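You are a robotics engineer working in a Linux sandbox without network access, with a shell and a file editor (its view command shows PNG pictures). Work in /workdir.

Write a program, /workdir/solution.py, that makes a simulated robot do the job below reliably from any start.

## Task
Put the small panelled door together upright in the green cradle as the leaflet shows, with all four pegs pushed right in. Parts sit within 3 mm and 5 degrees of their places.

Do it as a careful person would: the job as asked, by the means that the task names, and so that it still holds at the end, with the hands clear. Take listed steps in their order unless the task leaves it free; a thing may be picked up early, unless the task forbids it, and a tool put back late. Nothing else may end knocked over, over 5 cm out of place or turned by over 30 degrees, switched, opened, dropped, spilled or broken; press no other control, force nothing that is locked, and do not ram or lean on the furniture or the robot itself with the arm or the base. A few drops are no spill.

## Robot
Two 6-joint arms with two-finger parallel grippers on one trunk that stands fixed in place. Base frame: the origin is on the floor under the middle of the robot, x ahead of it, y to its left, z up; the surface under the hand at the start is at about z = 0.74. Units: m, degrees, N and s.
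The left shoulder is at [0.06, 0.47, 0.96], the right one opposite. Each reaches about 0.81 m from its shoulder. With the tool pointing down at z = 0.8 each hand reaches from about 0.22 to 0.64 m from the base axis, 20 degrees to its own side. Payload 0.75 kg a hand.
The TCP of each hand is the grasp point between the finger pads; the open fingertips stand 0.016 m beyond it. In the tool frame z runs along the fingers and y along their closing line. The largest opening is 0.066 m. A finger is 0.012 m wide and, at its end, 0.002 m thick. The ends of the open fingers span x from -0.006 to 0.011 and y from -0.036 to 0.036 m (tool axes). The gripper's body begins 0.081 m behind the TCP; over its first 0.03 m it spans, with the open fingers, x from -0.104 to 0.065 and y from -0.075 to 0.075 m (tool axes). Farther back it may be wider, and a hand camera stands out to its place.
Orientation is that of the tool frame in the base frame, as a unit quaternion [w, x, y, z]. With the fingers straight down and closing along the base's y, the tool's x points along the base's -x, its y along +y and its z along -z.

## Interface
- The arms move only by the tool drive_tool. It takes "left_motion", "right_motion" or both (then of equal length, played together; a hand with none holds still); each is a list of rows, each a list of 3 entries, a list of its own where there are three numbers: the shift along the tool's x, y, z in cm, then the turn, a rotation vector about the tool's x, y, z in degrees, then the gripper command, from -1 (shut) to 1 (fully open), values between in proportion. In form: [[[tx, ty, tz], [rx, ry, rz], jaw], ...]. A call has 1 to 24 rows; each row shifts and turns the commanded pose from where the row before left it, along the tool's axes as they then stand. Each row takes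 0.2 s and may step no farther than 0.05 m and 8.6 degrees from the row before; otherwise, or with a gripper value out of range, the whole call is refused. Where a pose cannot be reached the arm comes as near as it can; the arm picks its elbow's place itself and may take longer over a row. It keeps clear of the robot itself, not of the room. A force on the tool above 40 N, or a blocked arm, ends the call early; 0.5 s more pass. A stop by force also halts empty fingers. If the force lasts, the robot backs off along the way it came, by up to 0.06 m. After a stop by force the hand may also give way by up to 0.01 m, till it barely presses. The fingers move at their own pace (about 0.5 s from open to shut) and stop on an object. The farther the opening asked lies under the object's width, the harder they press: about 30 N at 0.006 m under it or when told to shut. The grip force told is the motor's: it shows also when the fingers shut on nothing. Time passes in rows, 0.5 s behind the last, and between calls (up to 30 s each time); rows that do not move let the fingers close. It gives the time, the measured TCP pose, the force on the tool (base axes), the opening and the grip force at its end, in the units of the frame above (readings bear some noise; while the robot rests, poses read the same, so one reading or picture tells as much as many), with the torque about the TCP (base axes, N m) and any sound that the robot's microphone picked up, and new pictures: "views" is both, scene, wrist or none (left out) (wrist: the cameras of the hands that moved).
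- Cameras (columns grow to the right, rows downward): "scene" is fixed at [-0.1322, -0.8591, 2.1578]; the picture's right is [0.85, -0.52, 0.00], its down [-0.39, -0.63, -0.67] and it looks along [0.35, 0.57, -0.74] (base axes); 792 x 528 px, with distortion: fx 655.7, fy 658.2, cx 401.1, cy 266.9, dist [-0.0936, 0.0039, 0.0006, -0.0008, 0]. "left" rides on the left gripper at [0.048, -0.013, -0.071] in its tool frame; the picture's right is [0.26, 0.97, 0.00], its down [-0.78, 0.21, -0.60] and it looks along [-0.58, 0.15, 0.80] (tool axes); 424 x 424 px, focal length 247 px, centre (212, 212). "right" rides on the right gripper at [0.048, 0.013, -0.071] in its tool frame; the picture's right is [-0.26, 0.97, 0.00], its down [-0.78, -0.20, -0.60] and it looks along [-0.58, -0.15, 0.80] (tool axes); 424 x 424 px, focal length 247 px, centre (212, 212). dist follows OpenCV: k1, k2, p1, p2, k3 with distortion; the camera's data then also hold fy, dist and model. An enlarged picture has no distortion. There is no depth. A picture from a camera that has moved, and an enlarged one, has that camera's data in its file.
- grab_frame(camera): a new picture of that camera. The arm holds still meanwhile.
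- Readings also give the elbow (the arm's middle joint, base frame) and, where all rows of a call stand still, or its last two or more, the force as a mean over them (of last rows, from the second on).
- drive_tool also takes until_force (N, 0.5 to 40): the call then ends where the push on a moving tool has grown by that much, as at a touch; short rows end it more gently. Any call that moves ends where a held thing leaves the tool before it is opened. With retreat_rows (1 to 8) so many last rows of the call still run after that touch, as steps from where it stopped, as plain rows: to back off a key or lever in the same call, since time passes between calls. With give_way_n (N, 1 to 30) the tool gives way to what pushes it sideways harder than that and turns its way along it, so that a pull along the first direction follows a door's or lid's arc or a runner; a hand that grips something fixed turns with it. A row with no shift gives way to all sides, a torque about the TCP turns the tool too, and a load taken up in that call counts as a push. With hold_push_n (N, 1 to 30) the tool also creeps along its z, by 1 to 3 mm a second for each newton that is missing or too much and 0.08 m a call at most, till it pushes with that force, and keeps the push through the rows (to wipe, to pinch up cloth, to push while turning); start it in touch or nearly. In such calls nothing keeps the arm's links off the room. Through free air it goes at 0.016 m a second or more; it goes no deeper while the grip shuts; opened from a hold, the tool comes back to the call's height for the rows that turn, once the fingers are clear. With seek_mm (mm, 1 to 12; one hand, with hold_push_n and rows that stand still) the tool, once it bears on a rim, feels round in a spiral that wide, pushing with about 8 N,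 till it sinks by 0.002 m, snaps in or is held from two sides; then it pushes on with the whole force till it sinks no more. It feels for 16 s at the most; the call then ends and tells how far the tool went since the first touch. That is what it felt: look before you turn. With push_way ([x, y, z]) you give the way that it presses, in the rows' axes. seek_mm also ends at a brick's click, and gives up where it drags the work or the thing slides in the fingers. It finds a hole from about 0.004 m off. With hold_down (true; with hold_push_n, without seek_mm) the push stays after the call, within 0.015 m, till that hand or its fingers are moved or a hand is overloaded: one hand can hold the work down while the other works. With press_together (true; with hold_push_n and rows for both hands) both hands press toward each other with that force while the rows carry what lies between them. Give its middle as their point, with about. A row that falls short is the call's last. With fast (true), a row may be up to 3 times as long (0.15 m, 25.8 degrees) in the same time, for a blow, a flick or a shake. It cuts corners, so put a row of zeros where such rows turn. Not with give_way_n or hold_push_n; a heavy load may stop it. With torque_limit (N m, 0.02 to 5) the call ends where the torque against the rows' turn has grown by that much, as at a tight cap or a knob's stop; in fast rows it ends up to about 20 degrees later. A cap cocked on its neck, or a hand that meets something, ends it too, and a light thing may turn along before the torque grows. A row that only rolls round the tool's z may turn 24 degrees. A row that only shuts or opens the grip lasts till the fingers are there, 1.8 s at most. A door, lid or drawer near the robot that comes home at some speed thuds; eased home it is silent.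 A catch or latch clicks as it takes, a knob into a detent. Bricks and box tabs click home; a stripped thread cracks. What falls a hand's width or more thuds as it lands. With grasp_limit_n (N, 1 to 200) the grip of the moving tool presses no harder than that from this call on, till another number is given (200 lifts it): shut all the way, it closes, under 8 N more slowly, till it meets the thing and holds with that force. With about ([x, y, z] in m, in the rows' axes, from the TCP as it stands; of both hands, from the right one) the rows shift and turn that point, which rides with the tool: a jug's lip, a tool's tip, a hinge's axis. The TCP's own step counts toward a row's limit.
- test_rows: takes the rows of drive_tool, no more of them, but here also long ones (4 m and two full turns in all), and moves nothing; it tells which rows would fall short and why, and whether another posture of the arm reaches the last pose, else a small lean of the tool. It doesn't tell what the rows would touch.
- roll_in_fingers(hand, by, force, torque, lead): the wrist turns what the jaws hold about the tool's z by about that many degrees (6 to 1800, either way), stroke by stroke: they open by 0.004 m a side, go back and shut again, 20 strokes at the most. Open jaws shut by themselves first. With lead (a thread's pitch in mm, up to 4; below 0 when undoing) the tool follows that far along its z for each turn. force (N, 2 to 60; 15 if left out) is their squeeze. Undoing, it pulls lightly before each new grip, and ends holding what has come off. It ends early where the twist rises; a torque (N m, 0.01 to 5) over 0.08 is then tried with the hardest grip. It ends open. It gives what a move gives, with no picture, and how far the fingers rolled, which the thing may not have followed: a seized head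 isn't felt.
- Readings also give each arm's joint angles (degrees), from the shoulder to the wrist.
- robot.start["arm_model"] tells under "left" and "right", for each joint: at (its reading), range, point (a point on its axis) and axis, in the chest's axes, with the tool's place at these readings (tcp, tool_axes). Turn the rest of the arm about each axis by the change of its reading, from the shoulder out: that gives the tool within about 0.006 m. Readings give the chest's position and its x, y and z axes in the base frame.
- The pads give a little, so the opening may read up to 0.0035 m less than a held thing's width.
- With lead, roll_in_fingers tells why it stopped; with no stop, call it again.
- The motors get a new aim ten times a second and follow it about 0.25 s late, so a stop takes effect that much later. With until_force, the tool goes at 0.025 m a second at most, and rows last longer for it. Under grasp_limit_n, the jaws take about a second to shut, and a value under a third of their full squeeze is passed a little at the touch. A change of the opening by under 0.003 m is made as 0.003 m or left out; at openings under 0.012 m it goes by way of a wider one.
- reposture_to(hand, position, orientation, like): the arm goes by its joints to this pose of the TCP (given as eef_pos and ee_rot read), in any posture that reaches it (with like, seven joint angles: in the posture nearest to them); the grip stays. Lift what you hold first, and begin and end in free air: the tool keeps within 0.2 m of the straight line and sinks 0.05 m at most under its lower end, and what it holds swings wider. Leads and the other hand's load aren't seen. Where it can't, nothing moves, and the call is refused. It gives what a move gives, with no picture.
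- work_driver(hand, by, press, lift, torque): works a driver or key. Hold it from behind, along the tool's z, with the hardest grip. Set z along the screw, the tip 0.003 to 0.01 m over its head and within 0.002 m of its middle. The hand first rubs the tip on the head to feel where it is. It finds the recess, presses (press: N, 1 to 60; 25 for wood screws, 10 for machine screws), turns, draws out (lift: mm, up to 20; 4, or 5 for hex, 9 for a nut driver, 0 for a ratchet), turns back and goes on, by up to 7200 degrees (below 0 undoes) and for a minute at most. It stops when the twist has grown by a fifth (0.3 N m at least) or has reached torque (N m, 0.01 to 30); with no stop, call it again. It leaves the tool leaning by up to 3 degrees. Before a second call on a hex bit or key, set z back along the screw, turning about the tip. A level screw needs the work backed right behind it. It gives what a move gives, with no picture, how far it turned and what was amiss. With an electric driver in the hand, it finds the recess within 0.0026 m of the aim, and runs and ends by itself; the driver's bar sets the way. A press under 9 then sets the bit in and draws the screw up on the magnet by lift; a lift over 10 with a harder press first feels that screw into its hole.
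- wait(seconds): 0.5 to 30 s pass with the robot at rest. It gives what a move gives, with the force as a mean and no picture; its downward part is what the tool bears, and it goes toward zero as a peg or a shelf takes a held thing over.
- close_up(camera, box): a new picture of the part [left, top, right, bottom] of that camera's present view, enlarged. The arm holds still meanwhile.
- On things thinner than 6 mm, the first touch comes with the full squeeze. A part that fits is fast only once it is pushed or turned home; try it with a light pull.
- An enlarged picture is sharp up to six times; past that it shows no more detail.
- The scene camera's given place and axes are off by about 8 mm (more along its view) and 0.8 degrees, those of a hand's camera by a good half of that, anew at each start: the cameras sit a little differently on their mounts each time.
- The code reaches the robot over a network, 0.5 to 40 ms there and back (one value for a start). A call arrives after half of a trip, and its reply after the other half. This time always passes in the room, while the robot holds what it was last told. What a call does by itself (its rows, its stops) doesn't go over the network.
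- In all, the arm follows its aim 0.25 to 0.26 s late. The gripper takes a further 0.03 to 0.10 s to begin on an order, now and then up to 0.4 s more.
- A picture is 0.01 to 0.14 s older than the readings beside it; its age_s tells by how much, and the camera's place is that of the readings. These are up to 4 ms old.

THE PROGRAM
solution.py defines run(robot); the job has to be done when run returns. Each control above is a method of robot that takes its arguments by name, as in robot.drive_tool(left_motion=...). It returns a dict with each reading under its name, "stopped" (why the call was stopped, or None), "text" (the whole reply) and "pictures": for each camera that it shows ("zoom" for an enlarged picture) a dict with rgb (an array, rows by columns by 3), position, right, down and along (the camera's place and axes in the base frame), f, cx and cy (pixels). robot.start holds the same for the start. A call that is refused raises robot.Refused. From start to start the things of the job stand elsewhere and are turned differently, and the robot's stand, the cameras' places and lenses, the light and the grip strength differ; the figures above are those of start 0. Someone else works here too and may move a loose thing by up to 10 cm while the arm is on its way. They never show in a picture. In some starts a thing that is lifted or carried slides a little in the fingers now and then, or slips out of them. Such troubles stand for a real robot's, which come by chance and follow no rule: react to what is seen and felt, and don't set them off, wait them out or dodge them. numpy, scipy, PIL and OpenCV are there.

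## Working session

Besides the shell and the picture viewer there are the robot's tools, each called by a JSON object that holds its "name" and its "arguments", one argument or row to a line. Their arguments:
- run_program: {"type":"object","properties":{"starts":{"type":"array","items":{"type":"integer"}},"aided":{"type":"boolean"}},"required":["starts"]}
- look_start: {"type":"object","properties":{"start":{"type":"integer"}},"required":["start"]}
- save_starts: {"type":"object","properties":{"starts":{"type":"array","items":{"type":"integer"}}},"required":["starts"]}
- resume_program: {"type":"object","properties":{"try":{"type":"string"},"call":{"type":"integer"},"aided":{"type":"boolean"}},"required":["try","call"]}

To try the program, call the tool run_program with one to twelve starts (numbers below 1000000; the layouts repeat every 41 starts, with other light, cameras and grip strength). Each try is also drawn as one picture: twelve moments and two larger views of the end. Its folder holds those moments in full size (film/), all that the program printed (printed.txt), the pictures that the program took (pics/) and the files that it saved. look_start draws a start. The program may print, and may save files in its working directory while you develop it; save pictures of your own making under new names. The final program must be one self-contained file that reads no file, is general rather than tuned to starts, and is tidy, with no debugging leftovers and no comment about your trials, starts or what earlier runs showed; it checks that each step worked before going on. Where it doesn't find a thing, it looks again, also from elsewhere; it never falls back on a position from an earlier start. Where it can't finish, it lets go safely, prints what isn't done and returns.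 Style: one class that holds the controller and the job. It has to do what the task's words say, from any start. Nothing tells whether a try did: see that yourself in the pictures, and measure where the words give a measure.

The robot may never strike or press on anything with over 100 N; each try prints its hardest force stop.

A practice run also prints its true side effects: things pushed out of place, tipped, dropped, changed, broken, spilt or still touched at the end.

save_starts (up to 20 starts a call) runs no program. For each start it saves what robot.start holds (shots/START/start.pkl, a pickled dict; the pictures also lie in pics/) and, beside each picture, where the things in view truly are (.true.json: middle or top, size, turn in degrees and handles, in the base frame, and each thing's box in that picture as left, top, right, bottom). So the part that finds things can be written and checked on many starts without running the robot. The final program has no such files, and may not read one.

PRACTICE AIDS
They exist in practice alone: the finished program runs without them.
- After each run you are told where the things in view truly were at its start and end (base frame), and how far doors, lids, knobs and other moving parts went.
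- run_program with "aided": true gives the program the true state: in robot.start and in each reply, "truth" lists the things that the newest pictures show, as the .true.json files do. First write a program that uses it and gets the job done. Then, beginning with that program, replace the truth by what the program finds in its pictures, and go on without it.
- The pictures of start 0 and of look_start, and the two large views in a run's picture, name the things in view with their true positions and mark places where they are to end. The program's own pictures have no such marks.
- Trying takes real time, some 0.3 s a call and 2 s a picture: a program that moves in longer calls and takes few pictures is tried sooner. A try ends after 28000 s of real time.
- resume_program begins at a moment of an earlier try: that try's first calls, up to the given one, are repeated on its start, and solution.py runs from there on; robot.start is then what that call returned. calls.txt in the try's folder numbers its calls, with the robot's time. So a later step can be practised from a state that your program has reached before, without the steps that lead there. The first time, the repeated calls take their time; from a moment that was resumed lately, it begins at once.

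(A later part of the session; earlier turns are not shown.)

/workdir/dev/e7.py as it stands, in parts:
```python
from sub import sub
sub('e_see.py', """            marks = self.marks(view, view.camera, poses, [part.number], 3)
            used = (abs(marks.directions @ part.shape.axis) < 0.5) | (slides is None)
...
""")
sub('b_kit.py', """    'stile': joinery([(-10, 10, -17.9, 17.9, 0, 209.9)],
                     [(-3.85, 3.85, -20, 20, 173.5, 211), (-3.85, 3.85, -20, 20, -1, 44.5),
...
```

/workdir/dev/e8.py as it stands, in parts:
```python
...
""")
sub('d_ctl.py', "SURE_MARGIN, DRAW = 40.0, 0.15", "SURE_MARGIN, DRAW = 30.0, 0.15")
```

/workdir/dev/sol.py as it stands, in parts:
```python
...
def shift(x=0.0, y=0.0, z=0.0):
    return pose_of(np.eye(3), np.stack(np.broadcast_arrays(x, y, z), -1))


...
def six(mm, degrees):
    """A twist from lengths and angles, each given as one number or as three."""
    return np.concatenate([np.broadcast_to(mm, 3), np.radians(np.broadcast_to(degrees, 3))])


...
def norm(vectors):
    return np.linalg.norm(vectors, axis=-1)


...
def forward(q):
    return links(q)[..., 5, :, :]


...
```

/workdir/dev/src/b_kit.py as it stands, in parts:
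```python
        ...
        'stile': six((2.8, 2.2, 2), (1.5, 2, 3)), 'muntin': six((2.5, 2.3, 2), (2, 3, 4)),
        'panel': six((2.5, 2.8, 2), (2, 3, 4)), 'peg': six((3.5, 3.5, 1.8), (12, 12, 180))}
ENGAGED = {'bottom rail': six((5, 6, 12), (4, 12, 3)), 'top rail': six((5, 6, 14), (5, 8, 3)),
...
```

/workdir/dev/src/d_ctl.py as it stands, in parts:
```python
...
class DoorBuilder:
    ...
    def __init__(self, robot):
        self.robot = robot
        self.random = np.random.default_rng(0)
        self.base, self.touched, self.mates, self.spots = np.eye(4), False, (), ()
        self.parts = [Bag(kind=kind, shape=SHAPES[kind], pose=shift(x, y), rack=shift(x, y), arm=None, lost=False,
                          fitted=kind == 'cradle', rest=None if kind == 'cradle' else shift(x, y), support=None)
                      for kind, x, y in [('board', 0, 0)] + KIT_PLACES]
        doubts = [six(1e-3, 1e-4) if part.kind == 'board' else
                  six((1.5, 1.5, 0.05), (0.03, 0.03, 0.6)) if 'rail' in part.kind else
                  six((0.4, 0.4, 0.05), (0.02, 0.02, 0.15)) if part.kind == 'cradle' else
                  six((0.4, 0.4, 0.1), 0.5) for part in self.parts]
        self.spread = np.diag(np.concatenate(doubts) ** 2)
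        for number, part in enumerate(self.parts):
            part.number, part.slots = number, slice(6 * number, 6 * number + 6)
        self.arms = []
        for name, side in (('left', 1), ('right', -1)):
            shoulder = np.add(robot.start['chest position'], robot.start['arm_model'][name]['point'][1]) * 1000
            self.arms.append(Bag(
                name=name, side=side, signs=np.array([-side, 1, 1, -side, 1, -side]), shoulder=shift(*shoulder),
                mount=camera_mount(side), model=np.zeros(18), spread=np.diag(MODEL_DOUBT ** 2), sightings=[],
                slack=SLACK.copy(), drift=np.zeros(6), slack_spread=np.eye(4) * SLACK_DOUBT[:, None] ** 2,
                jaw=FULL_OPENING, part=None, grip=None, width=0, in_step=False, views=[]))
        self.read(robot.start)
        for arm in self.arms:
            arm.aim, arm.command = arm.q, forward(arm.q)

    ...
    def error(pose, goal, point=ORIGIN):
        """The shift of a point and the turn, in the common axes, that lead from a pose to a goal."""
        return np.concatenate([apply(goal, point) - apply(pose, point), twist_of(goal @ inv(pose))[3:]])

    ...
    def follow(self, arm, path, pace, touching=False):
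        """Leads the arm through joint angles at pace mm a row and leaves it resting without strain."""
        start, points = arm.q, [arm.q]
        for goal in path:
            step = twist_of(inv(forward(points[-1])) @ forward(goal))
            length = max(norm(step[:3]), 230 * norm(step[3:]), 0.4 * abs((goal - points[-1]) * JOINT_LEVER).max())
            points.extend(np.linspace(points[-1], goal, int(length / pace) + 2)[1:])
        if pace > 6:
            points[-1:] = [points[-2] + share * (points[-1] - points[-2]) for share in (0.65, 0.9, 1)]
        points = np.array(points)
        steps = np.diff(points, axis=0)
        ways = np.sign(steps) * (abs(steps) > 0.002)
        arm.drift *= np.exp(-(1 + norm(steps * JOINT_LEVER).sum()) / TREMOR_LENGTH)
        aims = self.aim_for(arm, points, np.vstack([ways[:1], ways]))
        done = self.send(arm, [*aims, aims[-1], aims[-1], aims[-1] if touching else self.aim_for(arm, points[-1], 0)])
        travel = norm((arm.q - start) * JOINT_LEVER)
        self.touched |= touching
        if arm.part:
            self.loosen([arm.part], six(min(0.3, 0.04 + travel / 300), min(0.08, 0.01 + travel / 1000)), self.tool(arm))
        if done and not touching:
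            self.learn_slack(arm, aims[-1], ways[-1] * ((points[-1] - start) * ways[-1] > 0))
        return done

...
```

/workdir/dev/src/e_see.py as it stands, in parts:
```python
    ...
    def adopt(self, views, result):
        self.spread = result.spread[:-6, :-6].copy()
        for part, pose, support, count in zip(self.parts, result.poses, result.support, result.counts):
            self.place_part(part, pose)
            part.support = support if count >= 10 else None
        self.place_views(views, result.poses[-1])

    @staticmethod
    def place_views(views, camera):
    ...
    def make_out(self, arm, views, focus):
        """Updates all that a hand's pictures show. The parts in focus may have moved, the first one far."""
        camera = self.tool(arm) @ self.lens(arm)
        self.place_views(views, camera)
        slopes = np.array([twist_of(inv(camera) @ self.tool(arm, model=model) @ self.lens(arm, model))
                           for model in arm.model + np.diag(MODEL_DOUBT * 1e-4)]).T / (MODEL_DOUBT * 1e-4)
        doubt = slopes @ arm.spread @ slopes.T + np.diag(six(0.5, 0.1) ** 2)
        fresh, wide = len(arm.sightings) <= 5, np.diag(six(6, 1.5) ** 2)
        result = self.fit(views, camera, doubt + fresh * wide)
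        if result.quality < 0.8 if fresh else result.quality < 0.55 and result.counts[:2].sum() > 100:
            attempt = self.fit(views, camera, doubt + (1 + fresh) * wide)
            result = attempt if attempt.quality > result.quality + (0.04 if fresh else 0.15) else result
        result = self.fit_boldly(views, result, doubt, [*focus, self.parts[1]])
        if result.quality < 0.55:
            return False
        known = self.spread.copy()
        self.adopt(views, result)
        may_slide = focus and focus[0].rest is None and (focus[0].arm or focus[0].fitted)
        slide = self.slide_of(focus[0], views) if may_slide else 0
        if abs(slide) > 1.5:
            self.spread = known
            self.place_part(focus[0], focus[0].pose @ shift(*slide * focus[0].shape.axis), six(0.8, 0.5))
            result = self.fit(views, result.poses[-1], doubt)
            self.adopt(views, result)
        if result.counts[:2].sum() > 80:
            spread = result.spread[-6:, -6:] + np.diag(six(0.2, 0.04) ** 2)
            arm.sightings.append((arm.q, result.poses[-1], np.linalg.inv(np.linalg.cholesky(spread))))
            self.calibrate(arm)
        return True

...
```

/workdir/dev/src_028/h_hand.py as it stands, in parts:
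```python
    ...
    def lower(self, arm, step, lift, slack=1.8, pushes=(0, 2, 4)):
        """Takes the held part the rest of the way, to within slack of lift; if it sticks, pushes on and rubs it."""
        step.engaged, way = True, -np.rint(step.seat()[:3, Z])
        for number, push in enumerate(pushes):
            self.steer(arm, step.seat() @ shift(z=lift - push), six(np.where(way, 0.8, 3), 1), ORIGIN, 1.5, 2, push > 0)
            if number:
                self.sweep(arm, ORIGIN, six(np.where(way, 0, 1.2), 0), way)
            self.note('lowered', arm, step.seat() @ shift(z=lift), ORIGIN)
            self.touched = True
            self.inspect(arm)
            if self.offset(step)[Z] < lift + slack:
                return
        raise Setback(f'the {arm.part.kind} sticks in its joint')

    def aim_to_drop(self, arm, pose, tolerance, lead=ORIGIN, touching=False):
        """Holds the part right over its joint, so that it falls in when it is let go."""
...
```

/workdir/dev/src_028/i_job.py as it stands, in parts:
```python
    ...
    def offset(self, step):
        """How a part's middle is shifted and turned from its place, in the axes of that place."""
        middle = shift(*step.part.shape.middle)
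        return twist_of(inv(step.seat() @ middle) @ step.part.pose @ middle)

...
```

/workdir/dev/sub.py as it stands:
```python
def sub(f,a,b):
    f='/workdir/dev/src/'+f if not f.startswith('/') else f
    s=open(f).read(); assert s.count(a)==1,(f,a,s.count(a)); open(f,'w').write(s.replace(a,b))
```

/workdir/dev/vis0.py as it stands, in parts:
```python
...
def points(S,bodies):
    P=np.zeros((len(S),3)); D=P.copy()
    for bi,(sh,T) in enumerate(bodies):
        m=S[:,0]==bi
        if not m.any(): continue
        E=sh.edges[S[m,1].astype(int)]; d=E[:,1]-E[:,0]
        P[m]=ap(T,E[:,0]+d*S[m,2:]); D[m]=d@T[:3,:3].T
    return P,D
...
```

```bash
cd /workdir/dev; cat src/i_job.py; cat tail.py x7.py x5.py
```

```text
    # ------------------------------------------------------------ the joints of the door

    def fit_bottom_rail(self, arm, step, lift):
        """Sets the rail aslant into the right end of the pocket, as the cradle's back leaves the fingers no room.

        Let go, its other end swings down.
        """
        side, shoulder = self.other(arm).side, np.array([0, -88.6, 0])

        def slanted(y, z):
            return lambda: step.seat() @ shift(0.2, y, z) @ step.way[-1]

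        self.approach(arm, step, [(0, 115 * side, 50), (0, -115 * side, 50)], 60, 35)
        if step.engaged:
            self.enter(arm, step.at(0.5, 0, 9), six((0.8, 1.2, 0), (0, 0, 0.3)))
            self.lower(arm, step, lift, 7.5 - lift)
        else:
            self.enter(arm, slanted(3, 5.2), six((1, 0, 0), 0), shoulder)
            self.aim_to_drop(arm, slanted(-0.2, lift + 0.5), six((1, 0.5, 1), (0.3, 0.7, 0.25)), shoulder, True)

    def fit_stile(self, arm, step, lift):
        """Slips the slot over the rail's tenon, past the rail's shoulder and the cradle's back, into the pocket."""
        side, reach = step.side, six((1.2, 0.3, 0), 0)
        self.approach(arm, step, [(0, HOLE_Y * side, 80)], 65, 20)
        self.enter(arm, step.at(-0.1 * side, 1.8, 44), reach)
        self.enter(arm, step.at(-0.6 * side, 1.8, 39), reach, guided=True)
        self.enter(arm, step.at(0.5 * side, -0.7, 9), six((1.2, 1.2, 0), 0), guided=True)
        self.lower(arm, step, lift, 3)

    def fit_peg(self, arm, step, lift):
        reach, way = six((0, 1, 1), 0), (1, 0, 0)
        self.approach(arm, step, [apply(step.seat(), (0, 0, 26))], 65, 30)
        self.enter(arm, step.at(0, 0, 17.5), reach, way=way)
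        self.enter(arm, step.at(0, 0, 11.5), reach, way=way, guided=True)
        self.lower(arm, step, lift, 0.9, (2, 3, 4.5))

    def fit_muntin(self, arm, step, lift):
        self.approach(arm, step, [(0, 0, 84)], 55, 25)
        self.enter(arm, step.at(0, 0, 8.4), six((1.2, 0, 0), 0))
        self.lower(arm, step, lift + 1, 2)
        self.aim_to_drop(arm, step.at(0, 0, lift + 1), six((2, 0.35, 1), (0.4, 1, 1)), touching=True)

    def fit_dark_panel(self, arm, step, lift):
        """Stands the panel in the rail's groove, leans it to leave room for a finger and slides its toe home.

        Let go, it rights itself into the stile's groove.
        """
        out, stile = np.array([0, step.side, 0]), step.mates[0]
        heel, toe = -22.35 * out, 22.35 * out
        self.approach(arm, step, [(0, 70 * step.side, 84)], 55, 25)
        if step.engaged:
            self.enter(arm, step.at(0, -8.5 * step.side, 1), six((1.2, 0, 0), 0), toe + [0, 0, 140], out)
            self.steer(arm, step.seat() @ shift(z=lift), six((2, 0.6, 1), 0.6), pace=1.5)
            return
        self.enter(arm, step.at(0, -20 * step.side, 8.5), six((1.2, 0, 0), (0, 0, 0.8)))
        self.steer(arm, step.seat() @ step.way[2], six(1.5, 1), heel, 2)
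        bias = np.sign(apply(inv(step.seat()) @ stile.pose, (0, -18, 40))[X])
        for aside in (bias / 2, -bias / 2, bias, -bias):
            entry = step.seat() @ shift(1.5 * aside) @ step.way[3]
            self.steer(arm, shift(*-7 * out) @ entry, six((1.2, 1.5, 1.2), 1), toe, 2, 2)
            self.note(f'lean {aside}', arm, entry, toe)
            self.glide(arm, entry @ inv(arm.grip), 1, apply(arm.grip, toe), True)
            self.note('slid', arm, entry, toe)
            self.inspect(arm)
            if apply(inv(stile.pose) @ arm.part.pose, toe)[Y] > -16.5:
                self.steer(arm, step.seat() @ step.way[-1], six((2, 0.5, 1), (0.6, 0.5, 1)), heel, 1.5)
                self.note('final', arm, step.seat() @ step.way[-1], heel)
                return
        raise Setback("the dark panel does not go into the stile's groove")

    def fit_light_panel(self, arm, step, lift):
        """Threads the panel from above between its neighbours, into the muntin's groove and down to the rail's."""
        muntin, foot, outward = step.mates[0], [(0, 40 * step.side, 88)], 0.6 * step.side

        def rim(height):
            aside = apply(muntin.pose, (0, 0, 137))[X] - step.seat()[X, 3]
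            return shift(aside) @ step.seat() @ shift(z=height)

        if step.engaged:
            self.approach(arm, step, foot, 55, 25)
        else:
            self.approach(arm, step, [(0, 20 * step.side, 215)], 60, 30)
            self.enter(arm, lambda: rim(145.5), tries=6, care=(1, 0.4, 0))
            self.enter(arm, lambda: rim(137.5), tries=8, care=(0.35, 1, 0))
            self.steer(arm, step.seat() @ shift(0, outward, max(16, lift + 3)), six(1.5, 0.5))
            self.note('down', arm, step.seat() @ shift(z=max(16, lift + 3)), ORIGIN)
            self.watch(arm, foot, 55, 25, [arm.part.pose, step.seat() @ shift(z=lift)])
            ensure(self.inspect(arm), 'the light panel is not to be seen in the hand')
        if lift > 9:
            self.aim_to_drop(arm, step.at(0, outward, lift), six((0.35, 0.5, 1.5), (0.3, 0.5, 0.5)),
                             np.array([0, 22.35 * step.side, 0]))
        else:
            self.enter(arm, step.at(0, 0, 8.5), six((1.2, 0, 0), (0, 0, 1)))
            self.lower(arm, step, lift, 7.5 - lift)
        self.spots = foot + [(0, 30 * step.side, 217)]

    def fit_top_rail(self, arm, step, lift):
        """Lowers the rail aslant, one tenon after the other, and then levels it over the panels."""
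        side, end = self.other(arm).side, np.array([0, HOLE_Y, 0])

        def slanted(y, z):
            return lambda: step.seat() @ shift(0, y, 36 + z) @ turn(X, 3.5)

        self.approach(arm, step, [(0, 100 * side, 246), (0, -100 * side, 246)], 70, 25)
        if not step.engaged:
            self.enter(arm, slanted(3, 7.6), lead=-end, tries=8, care=(0.3, 1.5, 0))
            self.steer(arm, slanted(3, -1)(), six((1.5, 1, 1), 0.5), -end)
            self.steer(arm, slanted(-1.8, -2.5)(), six(1, 0.5), end)
            self.note('shifted', arm, slanted(-1.8, -2.5)(), end)
            self.inspect(arm)
            self.enter(arm, slanted(-1.8, -5.4), lead=end, tries=8, care=(0.3, 1, 0))
            self.steer(arm, step.seat() @ shift(z=11), six(1, 0.4), pace=2)
            self.note('level', arm, step.seat() @ shift(z=11), ORIGIN)
            self.inspect(arm)
        self.enter(arm, step.at(0, 0, 7), six((1.5, 0, 0), (0, 0, 0.5)))
        self.lower(arm, step, lift)

    # ------------------------------------------------------------ the job

    def steps(self, panels):
        """The leaflet's steps in its order, given the panels from dark to light.

        A step's seat is a function, as it follows the parts that it rests on; its way is given from the seat.
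        The part may be let go at the heights in releases, which cost the more the greater the reluctance.
        It should sit within snug of its seat along the door, to leave room for its neighbours.
        """
        cradle, rail, top, far_stile, near_stile, muntin = self.parts[1:7]
        stiles, pegs, names = {-1: far_stile, 1: near_stile}, iter(self.parts[:10:-1]), {-1: 'right', 1: 'left'}
        dark, light = (dict(zip((-1, 1), sorted(pair, key=lambda part: part.number))) for pair in (panels[:2], panels[2:]))

        def step(name, part, fit, seat, way, releases, side=0, mates=(), width=None, reluctance=0.5, snug=np.inf):
            return Bag(name=f'{names.get(side, "")} {name}'.strip(), part=part, fit=fit, seat=seat, way=way,
                       releases=releases, side=side, mates=mates, width=width, reluctance=reluctance, snug=snug,
                       engaged=False, repairs=4, at=lambda x, y, z: lambda: seat() @ shift(x, y, z))

        def level(pose, height):
            return shift(pose[X, 3], pose[Y, 3], height) @ turn(Z, np.degrees(np.arctan2(-pose[X, Y], pose[Y, Y])))

        def on_rail(y, z):
            return level(rail.pose @ shift(y=y), z)

        def along(part, y, z):
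            """Where a point of a part lies along the bottom rail."""
            return apply(inv(rail.pose) @ part.pose, (0, y, z))[Y]

        def between_stiles():
            return on_rail((along(stiles[1], 0, 40) + along(stiles[-1], 0, 40)) / 2, 71.6)

        def across_stiles():
            right, left = (apply(stiles[side].pose, (0, 0, 205)) for side in (-1, 1))
            heading = np.degrees(np.arctan2(right[X] - left[X], left[Y] - right[Y]))
            return shift(*(left + right)[:2] / 2, 210) @ turn(Z, heading)

        def stile(side):
            return step('stile', stiles[side], self.fit_stile, lambda: on_rail(HOLE_Y * side, 36) @ turn(Z, 90 - 90 * side),
                        [shift(-28 * side, 2, 58), shift(0, 2, 49), shift()], (0, 3), side)

        def peg(name, side, height):
            return step(name, next(pegs), self.fit_peg,
                        lambda: stiles[side].pose @ turn(Z, 90 - 90 * side) @ shift(9, 0, height) @ turn(Y, -90),
                        [shift(z=36), shift(z=24), shift()], (0, 3, 6), side, [stiles[side]], reluctance=4)

        def dark_panel(side):
            leans = shift(y=-22.35 * side) @ turn(X, np.array([7, 10]) * side) @ shift(y=22.35 * side)
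            way = [shift(-24, -20 * side, 24), shift(0, -20 * side, 14), shift(0, -20 * side, 0.4),
                   shift(0, -4 * side, 0.4) @ leans[0], shift(z=0.2) @ leans[1]]
            return step('dark panel', dark[side], self.fit_dark_panel,
                        lambda: on_rail(along(stiles[side], -31.6, 40), 71.5), way, (0,), side, [stiles[side]], 44.7,
                        snug=1.4)

        def light_panel(side):
            def seat():
                return on_rail((along(muntin, 6 * side, 140) + along(dark[side], -22.35 * side, 140)) / 2, 71.5)
            return step('light panel', light[side], self.fit_light_panel, seat,
                        [shift(-24, 0, 160), shift(z=152), shift(z=70), shift()], (5, 7, 12, 18, 23, 27, 31), side,
                        [muntin, dark[side]], 44.7)

        slant, tipped = turn(X, 3.5), shift(y=-125) @ turn(X, 6) @ shift(y=125)
        return [step('bottom rail', rail, self.fit_bottom_rail, lambda: level(cradle.pose, 36),
                     [shift(-28, 3, 30) @ tipped, shift(-2, 3, 14) @ tipped, tipped], (0, 2, 4, 6), reluctance=3),
                stile(-1), stile(1), peg('lower peg', -1, 22), peg('lower peg', 1, 22),
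                step('muntin', muntin, self.fit_muntin, between_stiles, [shift(-28, 0, 24), shift(z=14), shift()],
                     (0, 2), snug=1.2),
                dark_panel(-1), dark_panel(1), light_panel(-1), light_panel(1),
                step('top rail', top, self.fit_top_rail, across_stiles,
                     [shift(-28, 3, 58) @ slant, shift(0, 3, 49) @ slant, shift()], (0, 3), mates=list(stiles.values())),
                peg('upper peg', -1, 192), peg('upper peg', 1, 192)]

    def offset(self, step):
        """How a part's middle is shifted and turned from its place, in the axes of that place."""
        middle = shift(*step.part.shape.middle)
        return twist_of(inv(step.seat() @ middle) @ step.part.pose @ middle)

    def is_within(self, step, limits):
        part = step.part
        return not part.arm and not part.lost and abs(self.offset(step) / limits[part.kind]).max() < 1

    def is_home(self, step, number):
        """Whether a part is in its place, and at the first tries also snugly so."""
        return self.is_within(step, HOME) and (number > 1 or abs(self.offset(step)[Y]) < step.snug)

    def take_stock(self, step, again):
        """Finds out where a step's part is, and whether it is in its joint already."""
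        part = step.part
        for arm in self.arms:
            if not arm.part and not arm.jaw:
                self.let_go(arm)
        if not part.arm and (again or part.fitted or part.lost):
            part.rest = None
            if part.lost or not self.examine(part, mates=step.mates):
                self.find(part, step.seat())
        twins = (self.flips(part)[:, None] @ self.spins(part)).reshape(-1, 4, 4)
        self.relabel(part, twins[norm(twist_of(inv(step.seat()) @ part.pose @ twins)[:, 3:]).argmin()])
        part.fitted = step.engaged = self.is_within(step, ENGAGED)

    def attempt(self, step, number):
        """Tries once to bring a part home from wherever it is; the third try may pull it out of its joint again."""
        part, self.mates = step.part, step.mates
        self.take_stock(step, number)
        if self.is_home(step, number):
            return
        plan = self.plan(step, min(number, 3))
        self.fetch(step, plan)
        arm = part.arm
        if plan.twin is None:
            self.put_down(arm)
            raise Setback(f'the {part.kind} lies badly for fitting')
        ensure(step.engaged or self.move(arm, self.joints(arm, step.seat() @ step.way[0] @ inv(arm.grip))),
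               f'there is no way to carry the {part.kind}')
        try:
            step.fit(arm, step, plan.lift)
        except Setback:
            if arm.part and step.engaged and number < 2:
                self.let_go(arm)
            elif arm.part:
                self.withdraw(arm, step)
            raise
        self.let_go(arm)
        part.fitted = self.touched = True
        self.place_part(part, step.seat(), 2 * PLAY[part.kind])
        ensure(self.sees(self.other(arm), [part, *step.mates], self.spots) and self.is_home(step, number),
               f'the {part.kind} did not settle in its place')

    def do(self, step, attempts):
        """Tries a step several times and ends with empty hands; tells whether it is done."""
        for number in range(attempts):
            try:
                self.attempt(step, number)
                step.part.rest = inv(self.parts[1].pose) @ step.seat()
                return True
            except Setback as trouble:
                print(f'{step.name}: {trouble}')
        self.empty_hands()
        return False

    def empty_hands(self):
        for arm, _ in itertools.product(self.arms, range(3)):
            with contextlib.suppress(Setback):
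                if arm.part:
                    self.put_down(arm)
                elif not arm.jaw:
                    self.let_go(arm)

    def repair(self, steps):
        """Looks again at parts that seem to have left their places, and puts them back."""
        for step in steps:
            if step.repairs and not self.is_within(step, HOME):
                step.repairs -= 1
                self.do(step, 2)

    def assemble(self, steps):
        for number, step in enumerate(steps):
            for _ in range(3):
                self.repair(steps[:number])
                if self.do(step, 5):
                    break
            else:
                return
        for _ in range(3):
            for step in steps[::-1]:
                if step.part.kind == 'peg':
                    self.suspect(step.part)
                    self.examine(step.part, mates=step.mates)
            if all(self.is_within(step, HOME) for step in steps):
                return
            self.repair(steps[::-1])

    def work(self):
        """Does the whole job, leaves the hands empty and clear, and says how it went."""
        try:
            self.clear_the_view()
            ensure(self.locate_kit(), 'the kit is nowhere to be seen')
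            views = [view for arm in self.arms for view in self.survey(arm)]
            panels = [part for part in self.parts if part.kind == 'panel']
            steps = self.steps(sorted(panels, key=lambda part: self.shade(part, views)))
        except Setback as trouble:
            print(f'Nothing is done: {trouble}.')
            return
        self.assemble(steps)
        for arm in self.arms:
            with contextlib.suppress(Setback):
                self.park(arm)
        missing = [step.name for step in steps if not self.is_within(step, HOME)]
        print('Not in place: ' + ', '.join(missing) + '.' if missing else 'The door is together and pegged.')


def run(robot):
    DoorBuilder(robot).work()


# ================= development harness =================
import pickle, time, os, sys
from PIL import Image
np.set_printoptions(precision=2, suppress=True, linewidth=220)
DEG = np.array([1, 1, 1, 57.296, 57.296, 57.296])


LOG = None
def log(*a):
    global LOG
    LOG = LOG or open('log.txt', 'w')
    print(*a, file=LOG, flush=True)


class Spy:
    def __init__(s, robot):
        s.robot = robot; s.start = robot.start; s.Refused = robot.Refused; s.n = 0; s.pics = 0; s.last = robot.start; s.truth = robot.start.get('truth'); s.log = []
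    def __getattr__(s, name):
        f = getattr(s.robot, name)
        def call(**kw):
            try: r = f(**kw)
            except s.Refused as e:
                log('  !! REFUSED', s.n, name, e); raise
            s.n += 1
            if 't' in r: s.last = r
            if r.get('truth'): s.truth = r['truth']
            if r.get('stopped') or 'short' in r['text']: log('  !!', s.n, name, r.get('stopped'), [l for l in r['text'].split('\n') if not l.startswith(('left_', 'right_', 'chest', 't:'))])
            elif name in ('drive_tool', 'reposture_to', 'wait'):
                extra = [l for l in r['text'].split('\n') if l.strip() and not l.startswith(('left_', 'right_', 'chest', 't:')) and 'joints allow' not in l]
                if extra: log('  ..', s.n, name, extra)
            return r
        return call


def overlay(d, view, scale=2):
    camera = view.camera
    im = cv2.resize(view.rgb, None, fx=scale, fy=scale, interpolation=cv2.INTER_CUBIC)
    poses = d.poses(); m = DoorBuilder.marks(d, view, camera, poses, None, 5)
    if len(m.owner):
        uv = (project(view, apply(inv(camera), m.places)) + .5) * scale - .5
        for u in uv: cv2.circle(im, tuple((u * 16).round().astype(int).tolist()), 12, (0, 255, 255), -1, cv2.LINE_AA, 4)
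    if camera[:3, 1][2] > 0: im = im[::-1, ::-1]
    return im


def slim(views):
    return [Bag(**{**{k: x for k, x in v.__dict__.items() if k != 'image'}, 'maps': {}, 'rgb': cv2.imencode('.png', v.rgb, [cv2.IMWRITE_PNG_COMPRESSION, 1])[1]}) for v in views]


class Dev(DoorBuilder):
    verbose = 1
    keep = True
    last_fit = None
    def __init__(s, robot):
        super().__init__(Spy(robot)); s.t0 = time.time(); s.moves = []; s.nfit = 0; s.done = 0
    def say(s, *a): log(f'[{s.robot.n} t={s.robot.last.get("t", 0):.0f} r={time.time() - s.t0:.0f}]', *a)
    def state(s):
        st = {k: v for k, v in s.__dict__.items() if k not in ('robot', 't0', 'moves', 'last_fit', 'all_steps')}
        return st
    def dump(s, path, *extra):
        held = [a.views for a in s.arms]
        for a in s.arms: a.views = []
        pickle.dump((s.robot.n, s.state(), *extra), open(path, 'wb'))
        for a, v in zip(s.arms, held): a.views = v
    def checkpoint(s, name):
        s.keep_time(); s.dump(f'ck_{name}.pk'); s.say('CHECKPOINT', name)
    def restore(s, path):
        s.robot.n, st = pickle.load(open(path, 'rb'))[:2]; s.__dict__.update(st)
        for p in s.parts: p.shape = SHAPES[p.kind]
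        s.read(s.robot.start)
        return s.steps([s.parts[k] for k in s.order])
    def keep_time(s): s.read(s.robot.wait(seconds=0.5))
    def steps(s, panels):
        fresh = not hasattr(s, 'order')
        s.order = [p.number for p in panels]; s.all_steps = super().steps(panels)
        if fresh:
            s.say('panels', s.order)
            for arm in s.arms: s.say('model', arm.model * np.r_[DEG, np.ones(6), DEG])
            s.checkpoint('survey')
        return s.all_steps
    def route(s, arm, goal, margin, count):
        t = time.process_time(); r = super().route(arm, goal, margin, count)
        if time.process_time() - t > 5: s.say(f'slow route {time.process_time() - t:.1f}s', arm.name, margin, None if r is None else len(r))
        return r
    def fit(s, views, camera, doubt):
        s.nfit += 1
        s.last_fit = r = super().fit(views, camera, doubt)
        return r
    def make_out(s, arm, views, focus):
        if s.keep: s.dump(f'fit{s.robot.n:04d}.pk', slim(views), arm.name, [p.number for p in focus], sys._getframe(3).f_code.co_name + '/' + sys._getframe(4).f_code.co_name + '/' + sys._getframe(5).f_code.co_name)
        return super().make_out(arm, views, focus)
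    def adopt(s, views, r):
        s.last_fit = r; super().adopt(views, r)
    def slide_of(s, part, views):
        r = super().slide_of(part, views)
        if r: s.say('SLIDE', part.kind, r)
        return r
    def turn_round(s, part, views, margin):
        r = super().turn_round(part, views, margin)
        if r: s.say('TURNED ROUND', part.kind)
        return r
    def look(s, arm, spots=(), field=70, focus=()):
        f = focus[0] if focus else None; was = f and f.pose; t = time.process_time(); camera = s.tool(arm) @ s.lens(arm); s.nfit = 0
        ok = super().look(arm, spots, field, focus); r = s.last_fit
        if r.quality:
            mid = f and f.shape.middle
            if s.verbose: s.say('look', arm.name, ok, f'q={r.quality:.2f} n={s.nfit} dt={time.process_time() - t:.1f} cam', twist_of(inv(camera) @ r.poses[-1]) * DEG, 'weak', {f'{p.kind}{i}': round(float(p.support), 2) for i, p in enumerate(s.parts) if p.support is not None and p.support < 0.55},
                                *(['\n        focus', f.support and round(f.support, 2), s.error(was, f.pose, mid) * DEG, 'sd', np.sqrt(np.diag(s.spread[f.slots, f.slots])) * DEG] if f else []))
        else: s.say('look blind')
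        Image.fromarray(np.hstack([overlay(s, v) for v in arm.views])).save(f'L{s.robot.n:04d}.jpg', quality=88)
        return ok
    def note(s, tag, arm, pose, lead):
        s.say('   ', tag, s.error(pose, arm.part.pose, np.array(lead, float)) * DEG, 'F', np.array(s.robot.last[arm.name + '_force']), 'w', round(arm.opening, 1))
    def plan(s, step, whim):
        t = time.process_time(); p = super().plan(step, whim)
        s.say('plan', step.name, 'engaged' if step.engaged else '', f'cost {p.cost:.1f} lift {getattr(p, "lift", None)} dt={time.process_time() - t:.1f}', [(a.name, float(w), apply(g, FINGERTIP).round(), g[:3, 2]) for a, g, w in p.holds], twist_of(p.meeting) * DEG if hasattr(p, 'meeting') else None)
        return p
    def move(s, arm, *a, **k):
        ok = super().move(arm, *a, **k)
        if not ok: s.say('MOVE FAILED', arm.name, a, arm.q)
        return ok
    def take(s, arm, part, grip, width):
        super().take(arm, part, grip, width)
        s.say('take', arm.name, part.kind, 'support', part.support, 'opening', arm.opening, twist_of(shift(*-FINGERTIP) @ arm.grip @ grip @ shift(*FINGERTIP)) * DEG)
    def find(s, part, seat):
        s.say('FIND', part.kind, s.truth(part)); super().find(part, seat); s.say('FOUND', s.truth(part), part.pose[:3, 3])
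    def attempt(s, step, number):
        try: super().attempt(step, number)
        except Setback as e:
            s.say('SETBACK', step.name, number, e, '| offset', s.offset(step) * DEG); raise
    def do(s, step, attempts):
        if attempts == 2: s.say('REPAIR', step.name, s.offset(step) * DEG)
        ok = super().do(step, attempts); k = [x is step for x in s.all_steps].index(True)
        s.say('STEP', k, ok, 'offset', s.offset(step) * DEG, s.truth(step.part))
        if not ok or k >= s.done: s.checkpoint(f'{k}' if ok else f'fail{s.robot.n}')
        s.done = max(s.done, k + ok)
        if not ok and s.give_up: raise SystemExit
        return ok
    give_up = True
    def truth(s, part=None):
        """compares centres of parts with the truth, relative to the board"""
        T = s.robot.truth or []
        for t in T + (s.robot.start.get('truth') or []):
            if 'kit board' in t['name'] and not hasattr(s, 'origin'): s.origin = np.array(t['centre']) * 1000 + [50, 0, 0]; s.origin[2] = 759
        out = []
        for p in ([part] if part else s.parts[1:]):
            c = apply(p.pose, p.shape.middle)
            cand = [t for t in T if p.kind in t['name'] and 'board' not in t['name']]
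            if not cand or not hasattr(s, 'origin'): continue
            t = min(cand, key=lambda t: norm(np.array(t['centre']) * 1000 - s.origin - c)); tc = np.array(t['centre']) * 1000 - s.origin
            out.append(f"{p.kind} true {tc} yaw {t['yaw']} tilt {t['tilt']} est-true {c - tc} rot {(twist_of(p.pose) * DEG)[3:]}")
        return '\n      '.join(out)

def run(robot):
    d = Dev(robot)
    with contextlib.suppress(SystemExit):
        d.work()
    d.picture('scene')
    d.keep_time()

def run(robot):
    d = Dev(robot); steps = d.restore(CK)
    with contextlib.suppress(SystemExit):
        for k in range(FIRST, LAST + 1):
            d.repair(steps[:k])
            d.do(steps[k], 5)
    d.keep_time()
```

```bash
cd /workdir/dev; cat > p1.py <<'EOF'
from sub import sub
sub('e_see.py', """        may_slide = focus and focus[0].rest is None and (focus[0].arm or focus[0].fitted)
""", """        may_slide = focus and focus[0].rest is None and (focus[0].fitted or focus[0].arm and focus[0].kind != 'peg')
""")
sub('e_see.py', """            part.support = support if count >= 10 else None
""", """            part.support = support if count >= 10 else None
            if count >= 40:
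                part.missed = 0 if support > 0.6 else part.missed + (support < 0.35)
""")
sub('d_ctl.py', """fitted=kind == 'cradle', rest=None if kind == 'cradle' else shift(x, y), support=None)
""", """fitted=kind == 'cradle', rest=None if kind == 'cradle' else shift(x, y), support=None,
                          missed=0)
""")
sub('d_ctl.py', """        if done and not touching:
            self.learn_slack""", """        done &= touching or norm(self.error(forward(arm.q), forward(points[-1]))[:3]) < 20
        if done and not touching:
            self.learn_slack""")
sub('h_hand.py', """            if self.offset(step)[Z] < lift + slack:
                return
""", """            if self.offset(step)[Z] < lift + slack:
                return
            if self.offset(step)[Z] > lift + 12:
                break
""")
sub('i_job.py', "self.lower(arm, step, lift, 0.9, (2, 3, 4.5))", "self.lower(arm, step, lift, 3, (2, 1, 1))")
sub('b_kit.py', "'peg': six((3.5, 3.5, 1.8), (12, 12, 180))}", "'peg': six((3.5, 3.5, 1.6), (12, 12, 180))}")
EOF
python3 p1.py; grep -n "peg" /workdir/runs/028_start14/log.txt | head -60; ls /workdir/runs | tail -12
```

```text
8:[24 t=67 r=69] look right True q=0.85 n=1 dt=1.3 cam [ 1.4  -9.07 -3.25  0.55 -0.22 -0.21] weak {'peg14': 0.15}
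76:[185 t=417 r=394] look right True q=0.91 n=1 dt=1.3 cam [-0.28 -0.28 -0.2  -0.03  0.03 -0.04] weak {'peg13': 0.51} 
83:[195 t=436 r=413] look right True q=0.89 n=1 dt=1.1 cam [-0.12  0.03 -0.13  0.02  0.04 -0.08] weak {'peg14': 0.54} 
85:[199 t=443 r=421] look right True q=0.85 n=1 dt=1.4 cam [-0.37 -0.04 -0.19 -0.03  0.04 -0.03] weak {'peg14': 0.47} 
89:[200 t=446 r=425] plan right lower peg  cost 10.0 lift 0 dt=1.1 [('left', 14.0, array([ 1.,  2., 24.]), array([ 0.23,  0.56, -0.79]))] None
92:[216 t=481 r=444] take left peg support 0.6699239956496209 opening 12.6 [ 0.5   0.   -1.17 -0.   -0.09 -0.  ]
101:[236 t=524 r=485] SLIDE peg 26.25
102:[236 t=524 r=486] look right True q=0.85 n=2 dt=0.8 cam [ 0.02  0.06 -0.25 -0.   -0.05  0.01] weak {'peg14': 0.54} 
114:[246 t=553 r=532] look right True q=0.76 n=2 dt=1.2 cam [ 0.27 -0.56  1.16  0.01  0.02 -0.04] weak {'peg14': 0.51} 
118:[248 t=559 r=539] SETBACK right lower peg 0 the peg sticks in its joint | offset [-2.43 -2.6  27.24 -0.01  2.03 -0.64]
121:[252 t=567 r=547] look right True q=0.65 n=3 dt=1.8 cam [ 0.74  0.4   0.46  0.22 -0.19  0.11] weak {'panel7': 0.34, 'peg14': 0.25} 
127:[258 t=579 r=556] look left True q=0.79 n=3 dt=1.6 cam [ 0.31  0.   -1.27 -0.02 -0.12  0.12] weak {'peg14': 0.37} 
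129:[258 t=579 r=556] FIND peg peg true [  -6. -109.   58.] yaw 94.0 tilt 92 est-true [-25.61  -1.48  -1.97] rot [  2.85 -87.34  -0.84]
150:[278 t=646 r=618] FOUND peg true [  -6. -109.   58.] yaw 94.0 tilt 92 est-true [-0.35 -0.04 -0.74] rot [ 13.51 -93.   -11.76] [   9.62 -108.88   58.31]
151:[278 t=646 r=618] STEP 3 True offset [-1.26 -0.38  0.41  0.59 -3.8   6.59] peg true [  -6. -109.   58.] yaw 94.0 tilt 92 est-true [-0.35 -0.04 -0.74] rot [ -4.88 -93.68   5.47]
154:[279 t=650 r=620] plan left lower peg  cost 9.7 lift 0 dt=0.9 [('left', 14.0, array([ 1.,  2., 25.]), array([ 0.23,  0.56, -0.79]))] None
164:[288 t=670 r=632] take left peg support 0.6314655172345748 opening 12.6 [ 0.92  0.   -0.01  0.    0.06 -0.  ]
193:[312 t=721 r=677] STEP 4 True offset [ 0.02 -0.89  0.74 -1.78 -3.18 -0.01] peg true [ -6. 105.  58.] yaw 95.0 tilt 93 est-true [-1.09 -0.52 -0.03] rot [ -1.51 -93.04  -0.97]
592:[676 t=1443 r=1332] plan right upper peg  cost 8.6 lift 0 dt=2.0 [('left', 14.0, array([ 0., -0., 22.]), array([ 0.12, -0.05, -0.99]))] None
604:[687 t=1468 r=1345] take left peg support 0.6957470010829255 opening 12.6 [ 0.14 -0.   -0.13  0.    0.07  0.  ]
633:[711 t=1519 r=1401] STEP 11 True offset [ 0.09  0.07  0.52  0.34 -5.24  0.04] peg true [  -6. -109.  228.] yaw 26.0 tilt 93 est-true [-0.39  0.77 -0.03] rot [  0.9  -95.14   0.66]
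636:[712 t=1522 r=1408] plan left upper peg  cost 8.1 lift 0 dt=2.1 [('left', 14.0, array([-0.,  0., 22.]), array([-0.,  0., -1.]))] None
647:[722 t=1545 r=1420] take left peg support 0.6075819672068894 opening 12.6 [-0.01  0.   -0.22  0.   -0.06  0.  ]
676:[746 t=1592 r=1460] STEP 12 True offset [-0.04 -0.    0.83 -2.84 -3.83  0.01] peg true [ -7. 105. 228.] yaw 73.0 tilt 93 est-true [-0.16  0.15  0.04] rot [ -1.54 -93.65  -1.94]
027_start6
027_start7
028_start14
028_start15
028_start16
028_start17
028_start18
028_start19
028_start3
028_start45
028_start46
028_start7
```

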